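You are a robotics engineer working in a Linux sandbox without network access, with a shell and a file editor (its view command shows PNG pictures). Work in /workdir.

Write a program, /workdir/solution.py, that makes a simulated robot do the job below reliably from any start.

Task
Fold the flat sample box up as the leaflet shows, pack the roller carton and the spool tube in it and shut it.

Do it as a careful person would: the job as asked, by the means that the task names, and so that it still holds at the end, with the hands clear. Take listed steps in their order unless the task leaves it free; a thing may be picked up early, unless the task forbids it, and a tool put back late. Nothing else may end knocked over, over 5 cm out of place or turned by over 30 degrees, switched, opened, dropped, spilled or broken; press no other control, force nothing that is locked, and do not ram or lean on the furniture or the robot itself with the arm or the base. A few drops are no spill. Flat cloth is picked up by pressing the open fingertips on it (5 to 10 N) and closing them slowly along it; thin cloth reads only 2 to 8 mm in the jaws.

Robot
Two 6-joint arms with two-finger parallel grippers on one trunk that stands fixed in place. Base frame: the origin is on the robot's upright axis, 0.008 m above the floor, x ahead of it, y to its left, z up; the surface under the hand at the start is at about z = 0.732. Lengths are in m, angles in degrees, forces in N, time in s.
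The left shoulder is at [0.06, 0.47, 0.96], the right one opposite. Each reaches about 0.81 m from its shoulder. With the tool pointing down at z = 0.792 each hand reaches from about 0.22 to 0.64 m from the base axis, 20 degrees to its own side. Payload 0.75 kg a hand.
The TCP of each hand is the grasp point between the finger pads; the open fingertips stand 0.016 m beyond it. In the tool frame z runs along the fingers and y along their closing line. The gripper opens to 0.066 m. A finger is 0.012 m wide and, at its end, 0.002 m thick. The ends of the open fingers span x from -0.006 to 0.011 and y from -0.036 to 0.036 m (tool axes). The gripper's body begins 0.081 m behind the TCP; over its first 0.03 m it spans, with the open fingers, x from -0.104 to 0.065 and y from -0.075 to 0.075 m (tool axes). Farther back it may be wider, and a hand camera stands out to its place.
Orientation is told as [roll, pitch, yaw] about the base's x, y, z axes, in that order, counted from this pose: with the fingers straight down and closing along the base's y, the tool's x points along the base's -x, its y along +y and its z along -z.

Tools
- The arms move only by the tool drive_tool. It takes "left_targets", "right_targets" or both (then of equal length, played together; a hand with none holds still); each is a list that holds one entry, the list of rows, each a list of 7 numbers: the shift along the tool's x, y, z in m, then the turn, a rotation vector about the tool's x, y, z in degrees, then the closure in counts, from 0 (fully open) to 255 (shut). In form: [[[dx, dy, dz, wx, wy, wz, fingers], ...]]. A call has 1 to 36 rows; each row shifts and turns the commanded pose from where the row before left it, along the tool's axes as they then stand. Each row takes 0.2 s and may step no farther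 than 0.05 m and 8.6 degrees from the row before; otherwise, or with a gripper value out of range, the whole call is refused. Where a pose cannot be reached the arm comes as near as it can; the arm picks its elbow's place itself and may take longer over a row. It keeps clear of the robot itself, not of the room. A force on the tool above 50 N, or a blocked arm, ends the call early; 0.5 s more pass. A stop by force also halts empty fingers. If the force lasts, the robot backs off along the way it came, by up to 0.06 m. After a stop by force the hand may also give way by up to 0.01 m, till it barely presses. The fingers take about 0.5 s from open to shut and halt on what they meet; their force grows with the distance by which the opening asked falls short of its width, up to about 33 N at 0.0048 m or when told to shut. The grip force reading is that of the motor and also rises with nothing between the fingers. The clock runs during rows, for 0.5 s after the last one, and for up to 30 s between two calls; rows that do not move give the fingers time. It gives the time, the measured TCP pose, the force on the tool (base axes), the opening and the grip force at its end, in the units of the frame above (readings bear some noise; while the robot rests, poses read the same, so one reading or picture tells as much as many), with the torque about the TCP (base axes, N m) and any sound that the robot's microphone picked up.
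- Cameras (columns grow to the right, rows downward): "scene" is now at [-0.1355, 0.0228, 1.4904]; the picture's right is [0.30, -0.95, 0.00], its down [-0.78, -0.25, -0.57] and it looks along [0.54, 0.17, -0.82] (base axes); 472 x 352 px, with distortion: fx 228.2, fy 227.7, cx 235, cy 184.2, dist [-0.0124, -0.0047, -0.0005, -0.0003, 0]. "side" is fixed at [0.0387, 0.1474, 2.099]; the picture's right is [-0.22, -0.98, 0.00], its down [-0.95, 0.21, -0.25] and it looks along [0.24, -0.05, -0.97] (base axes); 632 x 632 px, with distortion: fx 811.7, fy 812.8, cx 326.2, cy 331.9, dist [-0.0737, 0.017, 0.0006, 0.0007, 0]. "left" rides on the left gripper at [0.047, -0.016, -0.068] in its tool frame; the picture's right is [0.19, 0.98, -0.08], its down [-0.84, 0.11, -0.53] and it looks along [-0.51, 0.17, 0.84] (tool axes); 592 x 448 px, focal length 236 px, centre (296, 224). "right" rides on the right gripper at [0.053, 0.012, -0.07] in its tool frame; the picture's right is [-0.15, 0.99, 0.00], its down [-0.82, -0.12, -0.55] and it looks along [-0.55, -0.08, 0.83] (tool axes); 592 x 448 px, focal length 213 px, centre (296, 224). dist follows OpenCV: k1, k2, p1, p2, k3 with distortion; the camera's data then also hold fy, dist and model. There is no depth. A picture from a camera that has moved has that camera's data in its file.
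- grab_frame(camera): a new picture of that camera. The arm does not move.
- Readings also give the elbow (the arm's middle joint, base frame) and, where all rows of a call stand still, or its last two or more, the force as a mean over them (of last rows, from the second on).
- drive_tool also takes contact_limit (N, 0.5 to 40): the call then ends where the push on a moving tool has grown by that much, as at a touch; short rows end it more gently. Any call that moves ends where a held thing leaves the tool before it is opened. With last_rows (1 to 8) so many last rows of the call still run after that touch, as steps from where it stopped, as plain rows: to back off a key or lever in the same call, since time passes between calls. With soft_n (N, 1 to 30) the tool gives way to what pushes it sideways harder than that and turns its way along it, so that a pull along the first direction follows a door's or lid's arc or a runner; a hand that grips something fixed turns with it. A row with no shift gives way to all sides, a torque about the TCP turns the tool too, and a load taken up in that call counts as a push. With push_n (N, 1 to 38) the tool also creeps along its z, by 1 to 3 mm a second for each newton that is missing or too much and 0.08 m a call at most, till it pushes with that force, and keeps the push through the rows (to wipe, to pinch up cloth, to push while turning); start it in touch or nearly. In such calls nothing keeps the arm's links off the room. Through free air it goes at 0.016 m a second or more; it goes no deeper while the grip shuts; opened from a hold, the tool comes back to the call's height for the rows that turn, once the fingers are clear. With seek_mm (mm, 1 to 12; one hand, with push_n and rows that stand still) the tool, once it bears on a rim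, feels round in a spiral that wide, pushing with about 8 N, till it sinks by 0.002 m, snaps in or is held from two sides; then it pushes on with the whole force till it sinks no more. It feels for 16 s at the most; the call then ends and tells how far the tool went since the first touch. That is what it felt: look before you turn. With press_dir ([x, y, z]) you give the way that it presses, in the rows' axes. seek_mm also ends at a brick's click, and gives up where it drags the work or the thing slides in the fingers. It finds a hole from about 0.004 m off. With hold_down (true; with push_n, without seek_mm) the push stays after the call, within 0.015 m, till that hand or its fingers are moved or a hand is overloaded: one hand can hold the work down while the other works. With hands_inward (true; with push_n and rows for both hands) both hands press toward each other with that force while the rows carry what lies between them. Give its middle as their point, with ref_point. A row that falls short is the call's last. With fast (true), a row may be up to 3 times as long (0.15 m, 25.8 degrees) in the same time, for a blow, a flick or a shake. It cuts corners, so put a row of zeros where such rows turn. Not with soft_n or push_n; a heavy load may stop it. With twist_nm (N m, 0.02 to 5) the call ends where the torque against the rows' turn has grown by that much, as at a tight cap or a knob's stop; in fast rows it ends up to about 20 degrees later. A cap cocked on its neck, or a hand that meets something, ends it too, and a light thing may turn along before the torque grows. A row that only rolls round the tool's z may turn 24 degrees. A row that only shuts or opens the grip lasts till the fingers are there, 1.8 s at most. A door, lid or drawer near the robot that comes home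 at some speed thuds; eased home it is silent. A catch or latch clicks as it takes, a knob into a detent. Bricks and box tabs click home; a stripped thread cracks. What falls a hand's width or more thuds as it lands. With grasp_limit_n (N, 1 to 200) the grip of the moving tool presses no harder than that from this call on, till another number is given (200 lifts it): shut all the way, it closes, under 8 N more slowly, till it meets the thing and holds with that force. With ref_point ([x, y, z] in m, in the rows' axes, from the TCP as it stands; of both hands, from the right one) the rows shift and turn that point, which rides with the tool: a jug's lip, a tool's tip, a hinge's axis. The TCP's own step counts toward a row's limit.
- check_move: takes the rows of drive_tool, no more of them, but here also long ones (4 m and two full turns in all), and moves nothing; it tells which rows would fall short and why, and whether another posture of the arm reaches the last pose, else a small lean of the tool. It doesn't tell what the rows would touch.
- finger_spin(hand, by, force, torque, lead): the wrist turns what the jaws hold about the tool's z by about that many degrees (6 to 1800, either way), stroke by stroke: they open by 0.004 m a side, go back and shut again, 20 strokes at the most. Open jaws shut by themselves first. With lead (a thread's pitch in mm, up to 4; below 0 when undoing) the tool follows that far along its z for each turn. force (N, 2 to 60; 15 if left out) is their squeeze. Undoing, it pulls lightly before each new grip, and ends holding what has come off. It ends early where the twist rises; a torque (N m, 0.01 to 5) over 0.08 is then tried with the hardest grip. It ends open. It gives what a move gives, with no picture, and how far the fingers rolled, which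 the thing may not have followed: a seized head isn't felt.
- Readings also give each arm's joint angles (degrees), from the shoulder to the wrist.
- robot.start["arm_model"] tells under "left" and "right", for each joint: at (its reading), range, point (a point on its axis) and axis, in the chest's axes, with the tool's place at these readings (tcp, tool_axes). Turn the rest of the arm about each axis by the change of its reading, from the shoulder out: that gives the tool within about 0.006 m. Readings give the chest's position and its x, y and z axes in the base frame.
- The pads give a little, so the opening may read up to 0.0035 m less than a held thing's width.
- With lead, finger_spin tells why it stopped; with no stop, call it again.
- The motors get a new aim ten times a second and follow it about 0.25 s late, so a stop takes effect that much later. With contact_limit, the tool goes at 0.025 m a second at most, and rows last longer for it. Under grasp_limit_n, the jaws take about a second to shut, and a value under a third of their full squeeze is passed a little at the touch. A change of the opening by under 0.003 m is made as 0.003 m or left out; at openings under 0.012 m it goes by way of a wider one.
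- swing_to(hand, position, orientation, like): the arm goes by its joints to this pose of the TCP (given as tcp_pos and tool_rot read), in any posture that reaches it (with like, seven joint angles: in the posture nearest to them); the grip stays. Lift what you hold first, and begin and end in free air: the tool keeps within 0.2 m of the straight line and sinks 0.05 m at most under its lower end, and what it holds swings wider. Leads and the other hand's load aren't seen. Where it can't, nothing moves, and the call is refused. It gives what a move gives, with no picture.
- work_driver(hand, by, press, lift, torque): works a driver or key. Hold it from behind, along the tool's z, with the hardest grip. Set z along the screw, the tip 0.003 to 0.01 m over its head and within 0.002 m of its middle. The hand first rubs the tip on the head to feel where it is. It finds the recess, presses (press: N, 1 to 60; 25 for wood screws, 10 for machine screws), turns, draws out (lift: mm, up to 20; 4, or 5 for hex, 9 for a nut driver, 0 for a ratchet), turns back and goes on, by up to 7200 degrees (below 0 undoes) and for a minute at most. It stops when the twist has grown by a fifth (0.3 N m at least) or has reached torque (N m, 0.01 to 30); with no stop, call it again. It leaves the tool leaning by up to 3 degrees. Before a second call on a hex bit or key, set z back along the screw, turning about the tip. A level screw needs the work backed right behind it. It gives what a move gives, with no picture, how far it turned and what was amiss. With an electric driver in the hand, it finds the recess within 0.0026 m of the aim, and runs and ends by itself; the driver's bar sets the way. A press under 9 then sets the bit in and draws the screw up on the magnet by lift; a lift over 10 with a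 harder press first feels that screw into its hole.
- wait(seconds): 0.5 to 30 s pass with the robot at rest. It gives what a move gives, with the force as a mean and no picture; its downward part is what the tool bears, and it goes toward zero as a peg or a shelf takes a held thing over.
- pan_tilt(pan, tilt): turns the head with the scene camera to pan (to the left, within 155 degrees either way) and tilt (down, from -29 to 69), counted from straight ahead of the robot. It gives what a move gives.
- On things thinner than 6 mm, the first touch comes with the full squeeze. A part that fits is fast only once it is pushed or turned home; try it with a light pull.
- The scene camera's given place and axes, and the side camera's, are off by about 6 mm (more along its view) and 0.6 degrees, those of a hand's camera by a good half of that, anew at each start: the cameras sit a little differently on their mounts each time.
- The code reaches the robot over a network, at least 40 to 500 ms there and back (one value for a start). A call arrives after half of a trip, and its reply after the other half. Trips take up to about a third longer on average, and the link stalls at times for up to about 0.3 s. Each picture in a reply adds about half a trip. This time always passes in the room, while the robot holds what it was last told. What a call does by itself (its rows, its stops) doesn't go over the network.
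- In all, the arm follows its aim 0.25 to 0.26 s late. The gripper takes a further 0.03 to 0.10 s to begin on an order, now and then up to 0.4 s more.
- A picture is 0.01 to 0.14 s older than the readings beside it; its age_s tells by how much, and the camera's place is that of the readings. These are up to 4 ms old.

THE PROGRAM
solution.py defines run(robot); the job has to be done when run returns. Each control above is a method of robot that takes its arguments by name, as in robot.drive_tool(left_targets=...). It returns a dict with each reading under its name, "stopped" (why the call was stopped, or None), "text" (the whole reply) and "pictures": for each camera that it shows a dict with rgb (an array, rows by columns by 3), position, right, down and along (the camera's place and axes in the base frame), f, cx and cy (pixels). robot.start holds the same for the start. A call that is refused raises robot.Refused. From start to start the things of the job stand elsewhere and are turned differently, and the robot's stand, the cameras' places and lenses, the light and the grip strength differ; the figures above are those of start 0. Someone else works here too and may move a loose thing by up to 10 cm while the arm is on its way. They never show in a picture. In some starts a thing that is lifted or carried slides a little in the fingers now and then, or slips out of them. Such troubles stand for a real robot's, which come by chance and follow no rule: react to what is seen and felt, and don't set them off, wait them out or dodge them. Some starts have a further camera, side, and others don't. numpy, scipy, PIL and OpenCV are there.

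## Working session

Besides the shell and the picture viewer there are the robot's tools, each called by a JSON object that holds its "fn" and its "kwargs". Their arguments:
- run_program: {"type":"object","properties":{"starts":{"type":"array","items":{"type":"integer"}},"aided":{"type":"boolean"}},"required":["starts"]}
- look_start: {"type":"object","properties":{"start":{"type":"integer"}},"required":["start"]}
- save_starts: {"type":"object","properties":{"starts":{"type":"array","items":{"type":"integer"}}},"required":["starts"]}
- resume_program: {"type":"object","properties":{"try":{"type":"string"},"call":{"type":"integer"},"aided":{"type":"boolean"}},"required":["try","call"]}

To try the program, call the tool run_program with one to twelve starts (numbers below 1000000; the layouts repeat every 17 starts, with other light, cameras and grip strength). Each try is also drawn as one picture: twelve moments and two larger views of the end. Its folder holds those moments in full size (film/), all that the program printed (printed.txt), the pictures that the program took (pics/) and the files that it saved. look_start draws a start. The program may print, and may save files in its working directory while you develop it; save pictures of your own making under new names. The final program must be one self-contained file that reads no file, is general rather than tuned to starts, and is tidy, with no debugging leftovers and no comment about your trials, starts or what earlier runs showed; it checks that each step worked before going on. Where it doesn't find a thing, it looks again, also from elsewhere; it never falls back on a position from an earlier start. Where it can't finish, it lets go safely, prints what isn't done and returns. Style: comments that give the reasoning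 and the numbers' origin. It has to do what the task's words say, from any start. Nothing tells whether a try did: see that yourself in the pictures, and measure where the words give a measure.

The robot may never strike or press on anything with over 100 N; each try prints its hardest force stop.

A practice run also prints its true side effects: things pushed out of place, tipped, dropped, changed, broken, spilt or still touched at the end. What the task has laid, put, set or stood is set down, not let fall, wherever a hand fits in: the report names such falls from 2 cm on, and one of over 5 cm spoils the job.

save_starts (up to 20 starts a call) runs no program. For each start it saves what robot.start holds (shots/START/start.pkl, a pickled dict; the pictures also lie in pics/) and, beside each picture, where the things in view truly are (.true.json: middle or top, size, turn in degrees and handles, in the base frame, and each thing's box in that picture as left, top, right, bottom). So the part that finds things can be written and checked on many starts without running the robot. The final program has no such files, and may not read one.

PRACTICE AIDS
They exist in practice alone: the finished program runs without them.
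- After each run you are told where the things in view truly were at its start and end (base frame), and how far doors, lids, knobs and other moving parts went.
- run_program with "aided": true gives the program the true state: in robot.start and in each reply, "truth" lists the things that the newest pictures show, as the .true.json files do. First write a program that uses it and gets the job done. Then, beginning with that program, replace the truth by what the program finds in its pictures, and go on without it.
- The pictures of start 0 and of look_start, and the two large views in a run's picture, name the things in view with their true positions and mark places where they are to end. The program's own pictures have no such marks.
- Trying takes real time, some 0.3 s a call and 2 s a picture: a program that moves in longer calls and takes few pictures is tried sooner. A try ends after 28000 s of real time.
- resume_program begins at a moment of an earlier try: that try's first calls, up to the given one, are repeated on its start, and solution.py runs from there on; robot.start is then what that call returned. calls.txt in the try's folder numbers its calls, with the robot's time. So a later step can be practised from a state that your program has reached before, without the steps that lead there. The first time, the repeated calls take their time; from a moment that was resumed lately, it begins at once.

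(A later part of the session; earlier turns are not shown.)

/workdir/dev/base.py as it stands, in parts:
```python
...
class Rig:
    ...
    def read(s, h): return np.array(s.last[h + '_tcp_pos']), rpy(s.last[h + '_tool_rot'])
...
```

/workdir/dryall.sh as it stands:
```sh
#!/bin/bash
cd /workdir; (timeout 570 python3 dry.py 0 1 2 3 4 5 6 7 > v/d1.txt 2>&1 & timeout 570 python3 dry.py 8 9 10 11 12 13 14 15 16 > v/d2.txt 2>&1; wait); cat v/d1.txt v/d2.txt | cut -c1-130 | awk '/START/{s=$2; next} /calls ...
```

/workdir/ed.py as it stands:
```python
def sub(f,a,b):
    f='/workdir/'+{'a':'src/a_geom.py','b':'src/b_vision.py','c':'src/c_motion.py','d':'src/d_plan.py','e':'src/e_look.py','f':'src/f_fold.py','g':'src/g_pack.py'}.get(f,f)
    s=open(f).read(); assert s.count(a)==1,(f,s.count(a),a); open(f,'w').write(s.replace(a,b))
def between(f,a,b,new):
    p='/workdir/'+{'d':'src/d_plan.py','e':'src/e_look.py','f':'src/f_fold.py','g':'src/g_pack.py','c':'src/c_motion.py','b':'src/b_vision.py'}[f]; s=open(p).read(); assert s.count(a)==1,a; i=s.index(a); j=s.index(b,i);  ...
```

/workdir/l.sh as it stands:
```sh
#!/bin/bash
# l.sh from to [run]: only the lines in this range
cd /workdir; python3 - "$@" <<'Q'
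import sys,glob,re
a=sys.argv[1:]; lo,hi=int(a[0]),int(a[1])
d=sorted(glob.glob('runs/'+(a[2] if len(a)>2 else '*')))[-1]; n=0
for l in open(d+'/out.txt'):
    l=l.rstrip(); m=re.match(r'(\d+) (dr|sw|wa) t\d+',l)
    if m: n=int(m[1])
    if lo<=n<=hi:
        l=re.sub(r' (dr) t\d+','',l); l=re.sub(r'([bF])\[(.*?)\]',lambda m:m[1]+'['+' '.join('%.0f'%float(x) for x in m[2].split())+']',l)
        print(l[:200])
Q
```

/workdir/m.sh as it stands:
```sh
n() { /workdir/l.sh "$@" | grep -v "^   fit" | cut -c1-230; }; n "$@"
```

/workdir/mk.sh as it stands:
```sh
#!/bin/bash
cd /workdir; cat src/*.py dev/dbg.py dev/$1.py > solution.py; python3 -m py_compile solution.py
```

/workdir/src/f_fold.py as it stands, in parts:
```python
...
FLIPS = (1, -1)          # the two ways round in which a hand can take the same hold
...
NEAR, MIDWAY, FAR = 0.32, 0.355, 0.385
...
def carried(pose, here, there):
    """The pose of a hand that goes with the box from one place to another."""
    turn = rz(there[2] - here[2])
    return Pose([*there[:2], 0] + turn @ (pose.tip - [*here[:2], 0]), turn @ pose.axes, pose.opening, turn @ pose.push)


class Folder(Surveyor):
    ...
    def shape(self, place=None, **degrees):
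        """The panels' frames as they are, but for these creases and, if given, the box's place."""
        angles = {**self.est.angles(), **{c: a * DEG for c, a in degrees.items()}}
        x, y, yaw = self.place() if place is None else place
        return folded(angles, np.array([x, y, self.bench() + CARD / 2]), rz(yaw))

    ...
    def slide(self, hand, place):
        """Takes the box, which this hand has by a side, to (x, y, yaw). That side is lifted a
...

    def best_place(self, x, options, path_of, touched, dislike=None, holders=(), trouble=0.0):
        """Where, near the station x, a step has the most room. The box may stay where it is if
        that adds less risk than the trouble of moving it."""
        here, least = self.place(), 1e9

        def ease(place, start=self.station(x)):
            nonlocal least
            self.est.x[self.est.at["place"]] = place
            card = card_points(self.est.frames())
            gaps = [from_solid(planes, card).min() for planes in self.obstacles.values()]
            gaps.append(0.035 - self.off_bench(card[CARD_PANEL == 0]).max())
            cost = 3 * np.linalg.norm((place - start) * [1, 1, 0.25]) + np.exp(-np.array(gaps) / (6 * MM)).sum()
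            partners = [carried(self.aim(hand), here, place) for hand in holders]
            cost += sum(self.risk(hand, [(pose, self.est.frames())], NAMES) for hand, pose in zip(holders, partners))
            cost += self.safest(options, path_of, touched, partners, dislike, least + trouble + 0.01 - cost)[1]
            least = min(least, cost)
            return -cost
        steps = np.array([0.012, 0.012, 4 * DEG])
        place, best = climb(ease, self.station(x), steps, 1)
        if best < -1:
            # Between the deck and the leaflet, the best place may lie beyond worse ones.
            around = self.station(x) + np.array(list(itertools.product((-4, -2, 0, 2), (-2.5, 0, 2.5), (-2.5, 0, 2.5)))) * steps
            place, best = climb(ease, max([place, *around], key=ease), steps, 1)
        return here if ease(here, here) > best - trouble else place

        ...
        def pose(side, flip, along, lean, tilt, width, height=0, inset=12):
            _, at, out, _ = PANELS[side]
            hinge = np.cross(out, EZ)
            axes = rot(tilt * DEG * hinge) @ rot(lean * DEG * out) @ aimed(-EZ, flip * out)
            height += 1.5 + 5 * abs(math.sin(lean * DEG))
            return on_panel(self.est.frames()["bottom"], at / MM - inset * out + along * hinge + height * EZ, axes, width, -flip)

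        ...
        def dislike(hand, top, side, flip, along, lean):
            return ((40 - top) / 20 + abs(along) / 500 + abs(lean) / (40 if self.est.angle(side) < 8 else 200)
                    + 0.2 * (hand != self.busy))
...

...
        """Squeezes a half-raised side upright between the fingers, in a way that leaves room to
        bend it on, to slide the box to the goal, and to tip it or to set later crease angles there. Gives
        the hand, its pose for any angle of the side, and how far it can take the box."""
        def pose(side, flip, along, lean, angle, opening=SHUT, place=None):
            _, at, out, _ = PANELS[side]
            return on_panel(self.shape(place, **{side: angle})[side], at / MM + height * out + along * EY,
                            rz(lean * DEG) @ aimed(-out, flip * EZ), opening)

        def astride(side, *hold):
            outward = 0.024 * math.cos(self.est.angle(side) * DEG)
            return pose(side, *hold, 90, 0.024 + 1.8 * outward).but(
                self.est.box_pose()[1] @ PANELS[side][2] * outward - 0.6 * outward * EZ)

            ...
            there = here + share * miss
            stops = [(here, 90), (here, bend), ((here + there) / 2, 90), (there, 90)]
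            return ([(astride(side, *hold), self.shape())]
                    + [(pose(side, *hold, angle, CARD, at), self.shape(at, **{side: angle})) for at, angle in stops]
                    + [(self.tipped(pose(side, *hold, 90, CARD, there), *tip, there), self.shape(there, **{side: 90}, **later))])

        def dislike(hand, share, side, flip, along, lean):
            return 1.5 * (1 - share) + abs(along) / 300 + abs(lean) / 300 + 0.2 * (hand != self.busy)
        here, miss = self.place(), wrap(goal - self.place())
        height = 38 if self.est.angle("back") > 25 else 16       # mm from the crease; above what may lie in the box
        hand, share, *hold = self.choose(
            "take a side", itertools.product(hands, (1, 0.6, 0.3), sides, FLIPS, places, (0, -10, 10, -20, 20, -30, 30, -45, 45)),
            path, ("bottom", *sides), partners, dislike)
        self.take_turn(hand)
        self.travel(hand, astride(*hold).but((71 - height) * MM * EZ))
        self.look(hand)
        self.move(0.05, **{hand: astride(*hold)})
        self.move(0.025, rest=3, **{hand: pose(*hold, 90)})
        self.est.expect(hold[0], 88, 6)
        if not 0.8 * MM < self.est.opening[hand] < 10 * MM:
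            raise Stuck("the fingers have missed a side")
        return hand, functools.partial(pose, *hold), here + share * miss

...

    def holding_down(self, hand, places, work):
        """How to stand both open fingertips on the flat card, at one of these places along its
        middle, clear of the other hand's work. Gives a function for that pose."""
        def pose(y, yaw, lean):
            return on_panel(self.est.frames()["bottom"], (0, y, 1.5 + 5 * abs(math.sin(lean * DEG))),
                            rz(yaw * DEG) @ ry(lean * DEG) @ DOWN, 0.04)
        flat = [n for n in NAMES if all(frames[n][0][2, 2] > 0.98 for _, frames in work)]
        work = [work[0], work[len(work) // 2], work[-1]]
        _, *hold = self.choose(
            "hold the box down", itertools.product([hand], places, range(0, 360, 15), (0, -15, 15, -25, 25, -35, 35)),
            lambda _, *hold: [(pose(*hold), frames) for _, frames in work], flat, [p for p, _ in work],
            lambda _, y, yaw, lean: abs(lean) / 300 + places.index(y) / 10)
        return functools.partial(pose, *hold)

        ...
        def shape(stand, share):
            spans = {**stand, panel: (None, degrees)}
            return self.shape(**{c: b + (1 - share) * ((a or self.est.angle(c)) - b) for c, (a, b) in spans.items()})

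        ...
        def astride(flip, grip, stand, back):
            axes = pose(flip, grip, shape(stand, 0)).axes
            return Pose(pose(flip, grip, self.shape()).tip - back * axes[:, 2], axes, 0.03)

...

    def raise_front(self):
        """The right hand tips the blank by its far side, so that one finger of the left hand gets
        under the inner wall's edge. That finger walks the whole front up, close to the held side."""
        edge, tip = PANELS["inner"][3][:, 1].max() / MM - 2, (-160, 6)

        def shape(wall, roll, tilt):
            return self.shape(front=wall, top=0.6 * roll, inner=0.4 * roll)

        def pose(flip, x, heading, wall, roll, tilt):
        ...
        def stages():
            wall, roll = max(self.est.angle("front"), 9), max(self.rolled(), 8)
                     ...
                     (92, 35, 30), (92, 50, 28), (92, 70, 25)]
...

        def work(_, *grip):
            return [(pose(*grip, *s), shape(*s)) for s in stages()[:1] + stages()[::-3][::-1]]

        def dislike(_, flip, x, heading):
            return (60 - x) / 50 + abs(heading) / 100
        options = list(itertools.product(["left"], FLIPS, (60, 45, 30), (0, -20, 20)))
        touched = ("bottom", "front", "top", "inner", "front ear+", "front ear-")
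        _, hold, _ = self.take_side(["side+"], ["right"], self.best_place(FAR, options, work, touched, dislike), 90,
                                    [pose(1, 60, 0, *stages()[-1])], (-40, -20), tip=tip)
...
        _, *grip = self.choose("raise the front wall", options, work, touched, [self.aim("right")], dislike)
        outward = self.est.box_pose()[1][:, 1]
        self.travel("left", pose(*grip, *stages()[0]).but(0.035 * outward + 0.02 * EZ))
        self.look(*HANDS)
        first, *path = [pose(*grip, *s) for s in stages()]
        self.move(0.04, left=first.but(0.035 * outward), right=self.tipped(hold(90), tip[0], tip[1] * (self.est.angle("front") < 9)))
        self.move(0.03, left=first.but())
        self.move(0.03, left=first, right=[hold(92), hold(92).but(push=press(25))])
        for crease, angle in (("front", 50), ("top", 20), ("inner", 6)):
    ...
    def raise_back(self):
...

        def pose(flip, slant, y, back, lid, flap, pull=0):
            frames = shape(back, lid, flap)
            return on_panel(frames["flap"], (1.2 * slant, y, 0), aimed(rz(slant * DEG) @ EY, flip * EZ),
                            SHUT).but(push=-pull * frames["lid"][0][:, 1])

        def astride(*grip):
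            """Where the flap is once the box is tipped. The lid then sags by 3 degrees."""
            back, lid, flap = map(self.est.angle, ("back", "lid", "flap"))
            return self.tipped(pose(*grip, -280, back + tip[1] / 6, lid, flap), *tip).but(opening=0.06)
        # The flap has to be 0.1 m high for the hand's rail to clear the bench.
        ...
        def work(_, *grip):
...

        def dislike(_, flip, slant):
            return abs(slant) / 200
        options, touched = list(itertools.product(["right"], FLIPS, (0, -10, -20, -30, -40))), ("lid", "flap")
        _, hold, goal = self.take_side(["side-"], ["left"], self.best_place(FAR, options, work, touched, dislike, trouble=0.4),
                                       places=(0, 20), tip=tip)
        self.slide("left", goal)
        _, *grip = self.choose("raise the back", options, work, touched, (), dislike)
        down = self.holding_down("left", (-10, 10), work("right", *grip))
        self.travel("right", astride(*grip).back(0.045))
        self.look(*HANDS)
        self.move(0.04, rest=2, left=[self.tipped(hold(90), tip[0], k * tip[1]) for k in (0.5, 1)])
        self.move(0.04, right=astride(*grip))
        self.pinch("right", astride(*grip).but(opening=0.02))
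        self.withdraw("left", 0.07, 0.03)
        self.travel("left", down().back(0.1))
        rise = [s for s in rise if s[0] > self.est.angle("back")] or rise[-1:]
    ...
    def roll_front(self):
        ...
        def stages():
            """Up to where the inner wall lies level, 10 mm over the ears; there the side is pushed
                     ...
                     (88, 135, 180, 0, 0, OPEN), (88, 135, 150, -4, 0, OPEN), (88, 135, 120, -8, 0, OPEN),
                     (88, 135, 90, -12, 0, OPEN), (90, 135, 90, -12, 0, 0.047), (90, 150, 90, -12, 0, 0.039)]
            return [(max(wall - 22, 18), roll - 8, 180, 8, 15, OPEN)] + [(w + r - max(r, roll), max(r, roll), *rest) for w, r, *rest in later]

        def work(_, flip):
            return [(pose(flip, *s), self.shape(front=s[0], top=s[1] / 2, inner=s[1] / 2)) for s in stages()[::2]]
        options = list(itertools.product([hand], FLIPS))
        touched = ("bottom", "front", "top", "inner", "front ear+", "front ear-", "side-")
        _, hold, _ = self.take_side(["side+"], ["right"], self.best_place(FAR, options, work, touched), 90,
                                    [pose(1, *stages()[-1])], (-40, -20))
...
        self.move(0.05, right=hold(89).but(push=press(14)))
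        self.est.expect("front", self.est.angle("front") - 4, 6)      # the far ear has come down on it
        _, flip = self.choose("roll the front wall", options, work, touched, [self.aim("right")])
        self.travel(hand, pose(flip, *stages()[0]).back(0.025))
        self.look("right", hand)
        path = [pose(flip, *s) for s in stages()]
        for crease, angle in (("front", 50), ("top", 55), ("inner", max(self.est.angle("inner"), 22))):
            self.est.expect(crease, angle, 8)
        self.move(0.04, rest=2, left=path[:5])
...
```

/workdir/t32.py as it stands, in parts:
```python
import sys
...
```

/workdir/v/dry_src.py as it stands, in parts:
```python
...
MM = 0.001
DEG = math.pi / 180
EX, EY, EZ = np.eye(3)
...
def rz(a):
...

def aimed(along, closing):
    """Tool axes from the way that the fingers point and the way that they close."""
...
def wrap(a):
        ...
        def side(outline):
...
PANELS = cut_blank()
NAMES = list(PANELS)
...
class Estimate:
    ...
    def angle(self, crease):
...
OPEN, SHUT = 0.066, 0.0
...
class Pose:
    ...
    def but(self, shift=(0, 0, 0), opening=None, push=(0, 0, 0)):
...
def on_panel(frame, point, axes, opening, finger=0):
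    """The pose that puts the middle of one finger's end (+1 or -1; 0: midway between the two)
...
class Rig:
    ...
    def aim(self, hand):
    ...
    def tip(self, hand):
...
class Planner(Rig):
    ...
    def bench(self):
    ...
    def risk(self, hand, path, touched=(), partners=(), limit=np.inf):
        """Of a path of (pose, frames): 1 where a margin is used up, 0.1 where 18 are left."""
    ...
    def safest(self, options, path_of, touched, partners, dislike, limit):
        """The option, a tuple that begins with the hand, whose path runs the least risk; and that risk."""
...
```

```bash
cd /workdir && sed -n 1,400p src/e_look.py
```

```text
# ---------------------------------------------------------------- finding things

ITEMS = {"spool tube": np.array([120, 24, 22]) * MM, "roller carton": np.array([90, 46, 20]) * MM}
# The leaflet is an A3 sheet that leans back on an easel: its corners from the middle of its foot.
LEAFLET = np.array([[0, -210, 0], [0, 210, 0], [135, 210, 265], [135, -210, 265]]) * MM


def placed(points, place, height):
    """Points of a thing that stands at place = (x, y, yaw)."""
    return points @ rz(place[2]).T + [place[0], place[1], height]


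def item_corners(name):
    return brick((-500, 500), (-500, 500), (0, 1000)) * ITEMS[name]


def rim(corners, count, width):
    """Pairs of points to the inside and the outside of a rectangle's edges."""
    share = (np.arange(count)[:, None] + 0.5) / count
    edges = [(a + share * (b - a), unit(corners.mean(0) - (a + b) / 2)) for a, b in zip(corners, np.roll(corners, -1, 0))]
    return [np.vstack([p + side * width * inward for p, inward in edges]) for side in (1, -1)]


def clearance(zone, points):
    """How far the nearest of each set of points stays outside the hull of the zone's points."""
    edges = ConvexHull(zone[:, :2]).equations
    return (points[..., :2] @ edges[:, :2].T + edges[:, 2]).max(-1).min(-1)


def climb(score, x, steps, halvings):
    """Compass search for the highest score, along the axes or along the rows of a matrix."""
    x, best = np.array(x, float), score(x)
    steps = np.diag(steps) if np.ndim(steps) == 1 else steps
    for k in range(halvings):
        for _ in range(12):
            before = best
            for step in steps / 2 ** k:
                for trial in (x + step, x - step):
                    if (value := score(trial)) > best:
                        x, best = trial, value
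                        break
            if best == before:
                break
    return x, best


class View:
    """The rays of a picture that the robot does not hide, on a grid of every so many pixels."""

    def __init__(self, pic, est):
        self.pic, self.step, self.card = pic, 4 if pic.camera in HANDS else 2, est.card_mask(pic)
        grid = np.stack(np.meshgrid(*(np.arange(0, n, self.step) for n in pic.size)), -1)
        rays = pic.rays(grid.reshape(-1, 2))
        self.free = np.isinf(solid_hits(est.robot_solids(pic.camera), pic.eye, rays)).reshape(grid.shape[:2])
        self.uv, self.rays = grid[self.free], rays[self.free.ravel()]

    def of(self, image):
        return image[self.uv[:, 1], self.uv[:, 0]]

    def at(self, image, points):
        """The image's values where these points are seen, nan where the robot hides them."""
        u, v = np.moveaxis(np.clip(self.pic.project(points) + 0.5, 0, self.pic.size - 1).astype(int), -1, 0)
        return np.where(self.free[v // self.step, u // self.step], image[v, u], np.nan)

    def on_level(self, height):
        return self.pic.eye + self.rays * ((height - self.pic.eye[2]) / np.minimum(self.rays[:, 2:], -1e-6))

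    def find_outline(self, image, outline, height, turns):
        """The place within the arms' reach at which an outline is highest in this image against
        its surroundings, and that contrast (1 at most). outline(width) gives the point pairs."""
        def contrast(xy, turn, pairs):
            inner, outer = (self.at(image, placed(p, (0, 0, turn), height) + np.c_[xy, 0 * xy[:, 0]][:, None]) for p in pairs)
            return np.nan_to_num(np.clip(inner - outer, -1, 1), nan=0.3).mean(1)
        grid, wide = np.mgrid[0.18:0.85:0.016, -0.5:0.6:0.016].reshape(2, -1).T, outline(0.014)
        coarse = [contrast(grid, turn * DEG, wide) for turn in turns]
        found = []
        for k in np.argsort([-c.max() for c in coarse])[:4]:
            place = [*grid[coarse[k].argmax()], turns[k] * DEG]
            fine = [np.vstack(p) for p in zip(*map(outline, (0.003, 0.006, 0.012)))]
            found.append(climb(lambda p: contrast(np.array([p[:2]]), p[2], fine)[0], place, [0.008, 0.008, 4 * DEG], 4))
        return max(found, key=lambda f: f[1])


def card_outline(est, pic, width):
    """Point pairs across the box's outline as it is now folded, from the middle of its bottom."""
    frames = est.frames()
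    which, on_card = est.visible_edges(pic, frames, [], np.arange(0, len(EDGE_PANEL), 7))
    p, _, across = est.outline(pic, frames, which[~on_card])
    axes, middle = frames["bottom"]
    return [(p + side * width * across - middle) @ axes for side in (-1, 1)]


def bench_outline(view, blank, beside_blank, height):
    """The edges of what is in view of the bench's top, found by the colour beside the blank."""
    pic = view.pic
    uv = pic.project(beside_blank[solid_hits([(DECK, 0.01)], pic.eye, beside_blank - pic.eye) > 1])
    warmth, light = (np.median(sample(image, uv)) for image in (pic.warmth, pic.light))
    like = (abs(cv2.blur(pic.warmth, (3, 3)) - warmth) < 0.05) & (abs(pic.light - light) < 0.4)
    cells = np.mgrid[0.1:1:0.01, -0.7:0.7:0.01, height:height:1j][..., 0].transpose(1, 2, 0)
    top = cv2.morphologyEx(np.uint8(view.at(like, cells) == 1), cv2.MORPH_OPEN, np.ones((4, 4)))
    top[clearance(blank, cells[:, :, None]) < 0] = 1
    # The items and the arms cut the top into patches with gaps of less than 0.1 m.
    patches = cv2.connectedComponents(cv2.dilate(top, np.ones((9, 9))))[1] * top
    points = cells[patches == np.bincount(patches[top > 0]).argmax(), :2]
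    # Where it runs into the deck's shadow, it is taken to go on under the deck.
    return ConvexHull(np.r_[points, points[abs(points[:, 0] - 0.25) < 0.025] - [0.08, 0]]).equations


class Surveyor(Planner):
    """Keeps track of where the box, the two items, the leaflet and the bench are."""

    def __init__(self, robot):
        super().__init__(robot)
        self.items, self.bench_edges, self.locked = {}, None, ()

    def off_bench(self, points):
        return (points[..., :2] @ self.bench_edges[:, :2].T + self.bench_edges[:, 2]).max(-1)

    def view(self, camera):
        return View(self.picture(camera), self.est)

    def put_item(self, name, place):
        middle, axes = self.est.box_pose()
        height = self.bench() + CARD * (panel_at(*((place[:2] - middle[:2]) @ axes[:2, :2])) == 0)
        self.items[name] = (place, height)
        self.obstacles[name] = solid(placed(item_corners(name), place, height))

    def find_item(self, name, view):
        """Lays the item's silhouette on its colour and its white label. Gives the share of the
        item that is in view, or 0 if it does not fit anywhere."""
        pic, height = view.pic, self.bench()
        ground = view.on_level(height + 0.01)
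        on_card = np.isfinite(card_hits(self.est.frames(), pic.eye, view.rays).min(0))
        on_bench = (self.off_bench(ground) < -0.015) & np.isinf(solid_hits([(self.obstacles["leaflet"], 0.01)], pic.eye, view.rays))
        if (on_bench & ~on_card).sum() < 50:
            return 0
        warmth, light = view.of(pic.warmth), view.of(pic.light)
        red, yellow = -np.diff(np.log(view.of(pic.rgb) + 4)).T
        warmth, light, yellow, red = (v - np.median(v[on_bench & ~on_card]) for v in (warmth, light, yellow, red))
        card = [np.median(v[on_card]) if on_card.sum() > 50 else usual
                for v, usual in ((warmth, 0.27), (yellow, 0.36), (red, 0.24), (light, 0))]
        # The head camera's few pixels on an item are blurred with their surroundings.
        blue_by, yellow_by, white_by = (0.13, 0.25, 0.3) if pic.camera in HANDS else (0.07, 0.11, 0.15)
        # Card in its own shade is as yellow as the carton, but it is also redder and darker.
        yellow -= card[1] + yellow_by + 2.5 * np.maximum(red - card[2] - 0.06, 0)
        shade = np.interp(light - card[3], (-1.5, 0, 0.5), (-1.5, 0, 0.2)) * on_card
        colours = {"spool tube": warmth < -blue_by, "roller carton": yellow + shade > 0}
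        label = (light > white_by) & (warmth < card[0] - 0.08)
        kinds = [colours[name], sum(colours.values()) > 0, label, (warmth > 0.15) & ~on_card]
        votes = np.array([np.select(kinds, [1, -0.7, white, 0.6], -0.7) for white in (-0.1, 1)]).T
        votes[~on_bench & (warmth > 0.1)] = 0                  # there is a yellow stripe on the floor
        seeds = ground[colours[name] & on_bench, :2]
        for _ in range(3):
            if len(seeds) < 4:
                break
            seed = max(seeds[::1 + len(seeds) // 100], key=lambda s: (np.linalg.norm(seeds - s, axis=1) < 0.04).sum())
            near = np.linalg.norm(ground[:, :2] - seed, axis=1) < 0.15
            if shown := self.fit_item(name, view, view.rays[near], votes[near], seed):
                return shown
            seeds = seeds[np.linalg.norm(seeds - seed, axis=1) > 0.06]
        return 0

    def fit_item(self, name, view, rays, votes, seed):
        """Each ray has two votes: for passing through the item, and for meeting its label there."""
        pic, height, planes, size = view.pic, self.bench(), solid(item_corners(name)), ITEMS[name]

        def covered(place):
            R = rz(place[2])
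            eye, own = (pic.eye - [*place[:2], height]) @ R, rays @ R
            hit = np.flatnonzero(np.isfinite(solid_hits([(planes, 0)], eye, own)))
            top = eye + own[hit] * (size[2] - eye[2]) / own[hit, 2:]
            return votes[hit, 1 * (abs(top[:, :2]) < size[:2] * [0.43, 0.4]).all(1)]
        starts = [[*placed(np.array([along, 0, 0]), (*seed, turn), 0)[:2], turn]
                  for turn in np.arange(0, 180, 15) * DEG for along in (-0.04, 0, 0.04)]
        starts = sorted(starts + list(self.items.get(name, ())[:1]), key=lambda place: -covered(place).sum())
        place, score = max((climb(lambda p: covered(p).sum(), s, rz(s[2]).T * [[0.012], [0.012], [12 * DEG]], 5) for s in starts[:4]),
                           key=lambda found: found[1])
        whole = cv2.contourArea(cv2.convexHull(np.float32(pic.project(placed(item_corners(name), place, height))))) / view.step ** 2
        self.last = (score / max(len(covered(place)), 1), len(covered(place)) / whole)
        if len(covered(place)) < 0.36 * whole or score < 0.4 * len(covered(place)) + 0.1 * (whole - len(covered(place))):
            return 0
        self.put_item(name, place)
        return len(covered(place)) / whole

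    def find_box(self, view, turns, beyond=0.0):
        """Seeks the box, folded as it is, all over the bench in a fixed camera's picture. This
        is rough, so it counts only if it finds the box beyond that distance from where it was."""
        place, contrast = view.find_outline(view.pic.warmth / 0.15, functools.partial(card_outline, self.est, view.pic),
                                            self.est.box_pose()[0][2], turns)
        found = contrast > 0.42 and np.linalg.norm(wrap(place - self.place()) * [1, 1, 0.12]) > beyond
        if found:
            self.est.reset(self.est.at["place"], place, [0.012, 0.012, 3 * DEG])
        return found

    def area_votes(self, view):
        """Rays that pass near the box, and for each, +1 if it meets card and -1 if not."""
        vote = 2 * view.of(view.card) - 1
        vote[(self.off_bench(view.on_level(self.bench())) > 0) & (vote > 0)] = 0.1       # the floor is brown too
        vote[np.isfinite(solid_hits([(s, 0.004) for s in self.obstacles.values()], view.pic.eye, view.rays))] = 0
        near = np.linalg.norm(np.cross(unit(view.rays), self.est.box_pose()[0] - view.pic.eye), axis=1) < 0.38
        keep = np.flatnonzero(near & (vote != 0))[::3]
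        return view.pic.eye, view.rays[keep], vote[keep]

    def edge_votes(self, view, frames):
        """By panel, how many of its edge samples lie on an edge in the picture, and how many do not."""
        est, pic = self.est, view.pic
        est.place_camera(pic)
        which, on_card = est.visible_edges(pic, frames, [], np.flatnonzero(EDGE_PANEL))
        p, _, across = est.outline(pic, frames, which)
        uv = pic.project(p)
        found = est.edge_strength(pic, view.card, uv, unit(pic.project(p + 1e-4 * across) - uv + 1e-9),
                                  np.array([-0.4, 0, 0.4]) * view.step, on_card).max(1) > 0.35
        # Card before card often shows no edge, and shadows on it show false ones. A crease has
        # samples from both of its panels.
        weight = np.where(on_card, 0.35, 1) / (1 + (EDGE_CREASE[which] >= 0)) * np.isfinite(view.at(view.card, p))
        return np.array([np.bincount(EDGE_PANEL[which], weight * (found == kind), len(NAMES)) for kind in (1, 0)])

    def area_score(self, areas):
        frames = self.est.frames()
        return sum(vote[np.isfinite(card_hits(frames, eye, rays).min(0))].sum() for eye, rays, vote in areas)

    def match_silhouettes(self, areas, creases):
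        """Finds the box's place and these creases' angles roughly, however wrong they were."""
        est = self.est
        i = np.array([*est.at["place"], *(est.at[c] for c in creases)])
        before, steps = est.x[i], np.array([0.016, 0.016] + [6 * DEG] * (1 + len(creases)))

        def score(x):
            est.x[i] = x
            return self.area_score(areas) - 2 * np.log1p(((x - before) / steps) ** 2).sum()
        x, _ = climb(score, before, steps, 2)
        for k in range(3, len(x)):
            x = max([x] + [np.r_[x[:k], a * DEG, x[k + 1:]] for a in range(0, 111, 10)], key=score)
        est.reset(i, climb(score, x, steps / 2, 2)[0], np.maximum(np.sqrt(est.P[i, i]), steps / 3))

    def make_out(self, views):
        """Fits the box. An edge fit finds only what is near, so where edges disagree it is begun
        again from other angles; such a fit is kept only if it is clearly better."""
        est, areas = self.est, [self.area_votes(view) for view in views]
        est.loosen_box()
        for crease in self.locked:
            est.expect(crease, 89.5, 1.5)
        x0, P0, creases, fits = est.x.copy(), est.P.copy(), est.at["creases"], []
        unsure = [c for c in CREASES if est.doubt(c) > 5]

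        def fit(handicap=0):
            agree = self.try_fit(views, 0)
            found, missed = np.stack([self.edge_votes(view, est.frames()) for view in views], 1)
            surprise = np.log1p((est.x - x0)[creases] ** 2 / (P0[creases, creases] + (3 * DEG) ** 2)).sum()
            wrong = [NAMES[k] for k in np.flatnonzero((missed > 4 + 0.25 * found).any(0))]
            fits.append((self.area_score(areas) + (0.5 * found - missed).sum() - 6 * surprise - handicap,
                         est.x, est.P, agree, [c for c in CREASES if any(hangs_on(panel, c) for panel in wrong)]))
            est.x, est.P = x0.copy(), P0.copy()
            return max(fits, key=lambda f: f[0])[1:]
        x, P, agree, wrong = fit()
        if agree < 0.75:
            self.match_silhouettes(areas, unsure)
            x, P, agree, wrong = fit(10)
        for crease, turn in itertools.product(CREASES, (-15, 15, -40, 40)):
            base = x if agree > 0.6 else x0
            if crease in wrong and crease not in self.locked and -20 < base[est.at[crease]] / DEG + turn < 115:
                est.x[est.at["place"]], est.x[creases] = base[est.at["place"]], base[creases]
                for c in wrong:
                    if hangs_on(c, crease):
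                        est.expect(c, base[est.at[c]] / DEG + turn if c == crease else x0[est.at[c]] / DEG, 8)
                x, P, agree, wrong = fit(10)
        est.x, est.P = x, P
        self.last = agree
        return agree > 0.6

    def try_fit(self, views, least=0.6):
        """Fits the edges in the pictures and gives the share of them that agree. If that is too
        small, it takes the fit back and gives 0."""
        est = self.est
        before = (est.x.copy(), est.P.copy())
        shares, counts = np.array([est.fit(view.pic) for view in views]).T
        agree = shares @ counts / max(counts.sum(), 1)
        if agree < least:
            est.x, est.P = before
        return agree * (agree >= least)

    def look(self, *cameras):
        """A last correction from close by. Such a picture may show too little of the box to
        fit it, so the head camera has the say on whether the box is still there."""
        before = self.est.box_pose()[0]
        views = [self.view(camera) for camera in cameras]
        self.est.loosen_box()
        seen = self.try_fit(views) or self.try_fit([self.view("scene")])
        if not seen or np.linalg.norm(self.est.box_pose()[0] - before) > 0.015:
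            raise Stuck("the box is not where it was")

    def viewpoint(self, hand, target, distance, lean, heading, spin):
        """The pose that has the target in the half of the hand's picture that the fingers leave free."""
        away = math.atan2(*(target - SHOULDER[hand])[1::-1]) + heading * DEG
        axes = rz(away) @ ry(-lean * DEG) @ rz(spin * DEG - away) @ DOWN
        sight = axes[:, 2]
        axes = axes @ ry(12 * DEG)
        return Pose(target - distance * sight - axes @ self.est.mount[hand][0], axes, OPEN)

    def go_and_view(self, hand, target, distance=0.29, lean=15, spin=None):
        """Takes the hand's camera to where it sees the target about as asked."""
        def pose(_, farther, *way):
            return self.viewpoint(hand, target, distance + farther, *way)

        def dislike(_, farther, its_lean, heading, its_spin):
            turn = abs(math.sin(its_spin * DEG)) if spin is None else abs(wrap((its_spin - spin) * DEG))
            return 2 * farther + abs(its_lean - lean) / 150 + abs(heading) / 400 + 0.2 * turn + 0.08 * np.linalg.norm(
                rotvec(self.aim(hand).axes.T @ rz(its_spin * DEG) @ DOWN))
        self.travel(hand, pose(*self.choose(
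            "look from above", itertools.product([hand], (0, 0.06), (0, 15, 30, 45, 55), (0, -40, 40), range(0, 360, 30)),
            lambda *way: [(pose(*way), self.est.frames())], (), [self.aim(other(hand))], dislike)))
        return self.view(hand)

    def inspect(self, hand, y=-20, leans=(15, 0, 35)):
        """Finds the box and its crease angles anew, from above this place on its middle line."""
        est = self.est
        for lean in leans:
            middle, axes = est.box_pose()
            height = max(0.02, (card_points(est.frames())[:, 2].max() - middle[2]) / 3)
            views = [self.go_and_view(hand, middle + axes @ [0, y * MM, height], lean=lean), self.view("scene")]
            before = (est.x.copy(), est.P.copy())
            if self.make_out(views):
                return
            est.x, est.P = before
            if not any(self.aim(h).push.any() for h in HANDS):
                self.find_box(views[1], self.place()[2] / DEG + np.arange(-42, 43, 6), 0.03)
        raise Stuck("the box cannot be made out")

    def calibrate(self, hand, ways):
        """Looks at the flat blank from several sides, which tells the arm's errors."""
        self.take_turn(hand)
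        fingers_seen = False
        for way in ways:
            middle, axes = self.est.box_pose()
            view = self.go_and_view(hand, middle + axes[:, 1] * (0.04 if hand == "left" else -0.07), *way)
            fingers_seen = fingers_seen or self.est.fit_fingers(view.pic)
            if not self.try_fit([self.view("scene")]):
                self.inspect(hand)
            else:
                self.try_fit([view])

    def survey(self):
        """With the hands drawn back, the head camera shows all that is on the bench."""
        for hand in HANDS:
            self.swing(hand, PARKED[hand])
        for pan in (0, -25, 25):
            self.call("pan_tilt", pan=pan, tilt=55)
            self.call("wait", seconds=1)
            view = self.view("scene")
            if self.find_box(view, range(-180, 180, 6)) and self.try_fit([view]):
                break
        else:
            raise Stuck("the flat box is not to be seen")
        view = View(view.pic, self.est)
        foot, _ = view.find_outline(view.pic.light / 0.4, functools.partial(rim, LEAFLET, 10), self.bench(), range(-90, 91, 6))
        self.obstacles["leaflet"] = solid(placed(np.r_[LEAFLET, LEAFLET[:2] + [0.19, 0, 0]], foot, self.bench()))
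        beside = placed(card_outline(self.est, view.pic, 0.025)[1], self.place(), self.bench())
        self.bench_edges = bench_outline(view, placed(EDGE_POINT, self.place(), 0), beside, self.bench())
        self.calibrate("left", [(0.32, 15, 0), (0.24, 30, -60), (0.22, 15, 30)])
        for name in ITEMS:
            self.locate(name)

    def locate(self, name):
        """Seeks an item with the head camera, and failing that with a hand's, all over the bench."""
        self.park(self.busy)
        self.take_turn("left")
        if self.find_item(name, self.view("scene")):
            return
        spots = [self.items[name][0][:2]] if name in self.items else []
        for spot in spots + [self.place()[:2], (0.28, 0.22), (0.52, 0.22), (0.4, 0.42), (0.26, 0), (0.58, 0)]:
            if any(self.find_item(name, view()) for view in (
                    lambda: self.go_and_view("left", np.array([*spot, self.bench()])), lambda: self.view("scene"))):
                return
        raise Stuck("the " + name + " is not to be seen")
```

```bash
cd /workdir && python3 dry.py 5 -v | grep -E "^   [6-9] |calls" | cut -c1-170; sed -i 's/holding/holders/g' t32.py; python3 t32.py
```

```text
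   6  take a side right 1 side+ -1 -20 -30 | other hand=7 card=3 0s
   6 slide right [355.  40.   0.]
   6  raise the front wall left 1 60 0 | other hand=7 0s
   7  take a side right 0.6 side+ -1 -20 -30 | reach=12 other hand=10 card=3 0s
   7 slide right [409.  40. -10.]
   7  roll the front wall left -1 | wrist=5 0s
   7  press the front wall left 1 0 | 0s
   8  take a side left 0.6 side- -1 0 0 | 0s
   8 slide left [366.  40. -10.]
   8 NO ROOM raise the back right 1 0 | reach=-17 wrist=13 leaflet=1 0s
   8  hold the box down left -10 90 35 | 0s
   8  move the right hand right 0 0 | leaflet=1 0s
   9  take a side right 1 side+ 1 -20 -30 | 1s
   9 slide right [349.  88.  -4.]
   9  bend the wing+ right 1 (106, -228, 115) {} | 0s
   9  hold the box down left 10 90 0 | 0s
   9  bend the wing+ right 1 (106, -228, 115) {} | 0s
   9  bend the wing- right -1 (-106, -228, 65) {} | wrist=9 deck=14 0s
   9  bend the wing- right -1 (-106, -228, 65) {} | wrist=9 deck=14 0s
   9  bend the flap right -1 (-44.0, -280, 50) {'back': (None, 50), 'lid': (None, 0)} | 0s
   9  bend the flap right -1 (-44.0, -280, 50) {'back': (None, 50), 'lid': (None, 0)} | 0s
   9  take a side left 1 side- 1 0 0 | 0s
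   9 slide left [385.  -0.  -5.]
   9  press the front wall left 1 0 | 0s
   calls 296 pics 125 t 1030 cpu 30 station 0.04  2 3 4 4 6 7 8 9 9 12
0.34 0.04 0 (1, -10) 1.9 leaflet=-4 edge -71 [42, 178, 82]
0.37 0.04 0 (1, -10) 20.3 leaflet=-24 edge -91 [22, 152, 60]
0.4 0.04 0 (1, -20) 6.7 wrist=11 leaflet=-15 edge -110 [2, 126, 38]
0.34 0.07 0 (1, -10) 0.4 leaflet=14 edge -48 [60, 163, 84]
0.37 0.07 0 (1, -10) 16.5 reach=-21 leaflet=-6 edge -68 [40, 137, 60]
0.4 0.07 0 (1, -10) 101.0 reach=-35 leaflet=-26 edge -88 [20, 111, 39]
0.34 0.04 -10 (1, 0) 0.2 edge -70 [60, 176, 90]
0.37 0.04 -10 (1, 0) 12.1 reach=-19 wrist=13 leaflet=-1 edge -90 [40, 150, 68]
0.4 0.04 -10 (1, -10) 7.7 reach=-16 leaflet=10 edge -110 [20, 124, 46]
0.34 0.07 -10 (1, 0) 39.6 reach=-29 wrist=13 edge -48 [78, 161, 96]
0.37 0.07 -10 (1, 0) 228.0 reach=-43 wrist=13 edge -67 [58, 135, 73]
0.4 0.07 -10 (1, -10) 163.3 reach=-41 edge -87 [39, 109, 48]
0.34 0.04 -20 (-1, -20) 30897.0 deck=-83 edge -73 [83, 178, 97]
0.37 0.04 -20 (1, 0) 13.0 reach=-18 wrist=12 deck=-10 edge -92 [64, 152, 74]
0.4 0.04 -20 (1, 0) 65.4 reach=-33 wrist=13 deck=13 edge -112 [44, 126, 50]
0.34 0.07 -20 (-1, -20) 30906.8 reach=-18 wrist=14 deck=-83 edge -50 [102, 163, 107]
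0.37 0.07 -20 (-1, -30) 25587.2 reach=-24 deck=-81 edge -70 [82, 137, 82]
0.4 0.07 -20 (1, 0) 1293.5 reach=-57 wrist=13 deck=13 edge -90 [62, 111, 58]
```

```bash
cd /workdir && python3 - <<'E'
from ed import *
between('f','''    def best_place(''','''        def ease(''','''    def best_place(self, x, options, path_of, touched, dislike=None, trouble=0.0, **holds):
        """Where, near the station x, a step has the most room, and so has a hand that holds the
        box at the pose given for it. The box may stay where it is if that adds less risk than
        the trouble of moving it."""
        here, least = self.place(), 1e9

''')
between('f','''            partners = [carried(self.aim(hand), here, place)''','''            least = min(least, cost)''','''            cost += sum(self.risk(hand, [(carried(pose, here, place), self.est.frames())], NAMES) for hand, pose in holds.items())
            cost += self.safest(options, path_of, touched, (), dislike, least + trouble + 0.01 - cost)[1]
''')
between('f','''    def take_side(''','''        def astride(side, *hold):''','''    def on_side(self, side, flip, along, lean, angle=90, opening=SHUT, place=None):
        """A pinch deep down a side; once the back is up, at its rim, above what may lie in the box."""
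        _, at, out, _ = PANELS[side]
        height = 38 if self.est.angle("back") > 25 else 16
        return on_panel(self.shape(place, **{side: angle})[side], at / MM + height * out + along * EY,
                        rz(lean * DEG) @ aimed(-out, flip * EZ), opening)

    def take_side(self, sides, hands, goal, bend=90, partners=(), places=(-40, -20, 0, 20, 40), tip=(0, 0), **later):
        """Squeezes a half-raised side upright between the fingers, in a way that leaves room to
        bend it on, to slide the box to the goal, and to tip it or to set later crease angles there. Gives
        the hand, its pose for any angle of the side, and how far it can take the box."""
''')
sub('f','''        here, miss = self.place(), wrap(goal - self.place())
        height = 38 if self.est.angle("back") > 25 else 16       # mm from the crease; above what may lie in the box
''','''        pose, here, miss = self.on_side, self.place(), wrap(goal - self.place())
''')
sub('f','''astride(*hold).but((71 - height) * MM * EZ))''','''astride(*hold).but((self.bench() + 0.073 - pose(*hold).tip[2]) * EZ))''')
sub('f','''        _, hold, _ = self.take_side(["side+"], ["right"], self.best_place(FAR, options, work, touched, dislike), 90,
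                                    [pose(1, 60, 0, *stages()[-1])], (-40, -20), tip=tip)
        self.slide("right", self.best_place(FAR, options, work, touched, dislike, ["right"], 0.4))
''','''        hold = self.hold_far_side(options, work, touched, dislike, pose(1, 60, 0, *stages()[-1]), tip)
''')
sub('f','''        _, hold, _ = self.take_side(["side+"], ["right"], self.best_place(FAR, options, work, touched), 90,
                                    [pose(1, *stages()[-1])], (-40, -20))
        self.slide("right", self.best_place(FAR, options, work, touched, holders=["right"]))
''','''        hold = self.hold_far_side(options, work, touched, None, pose(1, *stages()[-1]))
''')
sub('f','''    def raise_front(self):''','''    def hold_far_side(self, options, work, touched, dislike, last, tip=(0, 0)):
        """The right hand takes the box to where the left one's work has room, and keeps clear of
        that work's last pose. Gives its pose for any angle of the side."""
        place = functools.partial(self.best_place, FAR, options, work, touched, dislike, 0.2)
        _, hold, _ = self.take_side(["side+"], ["right"], place(right=self.on_side("side+", -1, -20, -30)), 90, [last], (-40, -20), tip)
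        self.slide("right", place(right=self.aim("right")))
        return hold

    def raise_front(self):''')
# raise_back: grip offset
sub('f','''        def pose(flip, slant, y, back, lid, flap, pull=0):
            frames = shape(back, lid, flap)
            return on_panel(frames["flap"], (1.2 * slant, y, 0),''','''        def pose(flip, slant, x, back, lid, flap, pull=0):
            frames = shape(back, lid, flap)
            return on_panel(frames["flap"], (x, -280, 0),''')
s=open('src/f_fold.py').read().replace('pose(*grip, -280, ','pose(*grip, '); open('src/f_fold.py','w').write(s)
sub('f','''        def dislike(_, flip, slant):
            return abs(slant) / 200
        options, touched = list(itertools.product(["right"], FLIPS, (0, -10, -20, -30, -40))), ("lid", "flap")
        _, hold, goal = self.take_side(["side-"], ["left"], self.best_place(FAR, options, work, touched, dislike, trouble=0.4),
                                       places=(0, 20), tip=tip)
''','''        def dislike(_, flip, slant, x):
            return abs(slant + x) / 200
        options, touched = list(itertools.product(["right"], FLIPS, (0, -10, -20, -30), (0, -20, -40))), ("lid", "flap")
        goal = self.best_place(FAR, options, work, touched, dislike, 0.4, left=self.on_side("side-", -1, 0, 0))
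        _, hold, goal = self.take_side(["side-"], ["left"], goal, places=(0, 20), tip=tip)
''')
sub('f','''self.holding_down("left", (-10, 10), work("right", *grip))''','''self.holding_down("left", (-10, 10), work("right", *grip), 0.75 * grip[2])''')
sub('f','''    def holding_down(self, hand, places, work):
        """How to stand both open fingertips on the flat card, at one of these places along its
        middle, clear of the other hand's work. Gives a function for that pose."""''','''    def holding_down(self, hand, places, work, x=0):
        """How to stand both open fingertips on the flat card, at one of these places along it,
        clear of the other hand's work. Gives a function for that pose."""''')
sub('f','''["bottom"], (0, y, 1.5 + 5 * abs''','''["bottom"], (x, y, 1.5 + 5 * abs''')
E
./dryall.sh; python3 dry.py 5 2 -v | grep -E "^   [6-8] |calls" | cut -c1-170
```

```text
2:   11  carry the spool tube right (-1, 15, 0, 0) 0 3.142 | roller carton=-0 0s
5:   12  move the right hand right 0.09 0.08 | leaflet=-0 0s
11:   1 NO ROOM carry the roller carton right (-1, 45, -10, 22) 41 3.142 | reach=-48 3s
11:   1  move the right hand right 0.15 0.08 | reach=-3 0s
   6  take a side right 1 side+ -1 -20 -30 | other hand=7 card=3 0s
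   6 slide right [355.  40.   0.]
   6  raise the front wall left 1 60 0 | other hand=7 0s
   7  take a side right 1 side+ -1 -20 -30 | other hand=10 card=3 0s
   7 slide right [409.  40.  -8.]
   7  roll the front wall left -1 | wrist=6 0s
   7  press the front wall left 1 0 | 0s
   8  take a side left 1 side- 1 0 0 | 0s
   8 slide left [409.  40.  -8.]
   8  raise the back right 1 -10 -40 | leaflet=13 0s
   8  hold the box down left -10 90 35 | 0s
   calls 295 pics 125 t 1028 cpu 32 station 0.04  2 3 4 4 6 7 8 9 9 12
   6  take a side right 1 side+ -1 -20 -30 | other hand=7 card=3 0s
   6 slide right [355.   0.   0.]
   6  raise the front wall left 1 60 0 | other hand=7 0s
   7  take a side right 1 side+ -1 -20 -30 | other hand=10 card=3 0s
   7 slide right [409. -12.   0.]
   7  roll the front wall left -1 | 0s
   7  press the front wall left 1 0 | 0s
   8  take a side left 1 side- 1 0 0 | 0s
   8 slide left [409. -12.   0.]
   8  raise the back right 1 -10 -40 | 0s
   8  hold the box down left -10 90 35 | 0s
   calls 320 pics 135 t 1099 cpu 34 station 0.0  2 3 3 6 7 8 9 12
```

```bash
cd /workdir && python3 - <<'E'
from ed import *
sub('f','return abs(slant + x) / 200','return abs(slant) / 200 + abs(x) / 100')
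sub('f','dislike, 0.4, left=','dislike, 0.1, left=')
sub('g','tries=4','tries=6')
E
./dryall.sh; ./mk.sh full
```

```text
2:   11  carry the spool tube right (-1, 15, 0, 0) 0 3.142 | roller carton=-0 0s
5:   12  move the right hand right 0.09 0.08 | leaflet=-0 0s
11:   1 NO ROOM carry the roller carton right (-1, 45, -10, 22) 41 3.142 | reach=-48 3s
11:   1  move the right hand right 0.15 0.08 | reach=-3 0s
```

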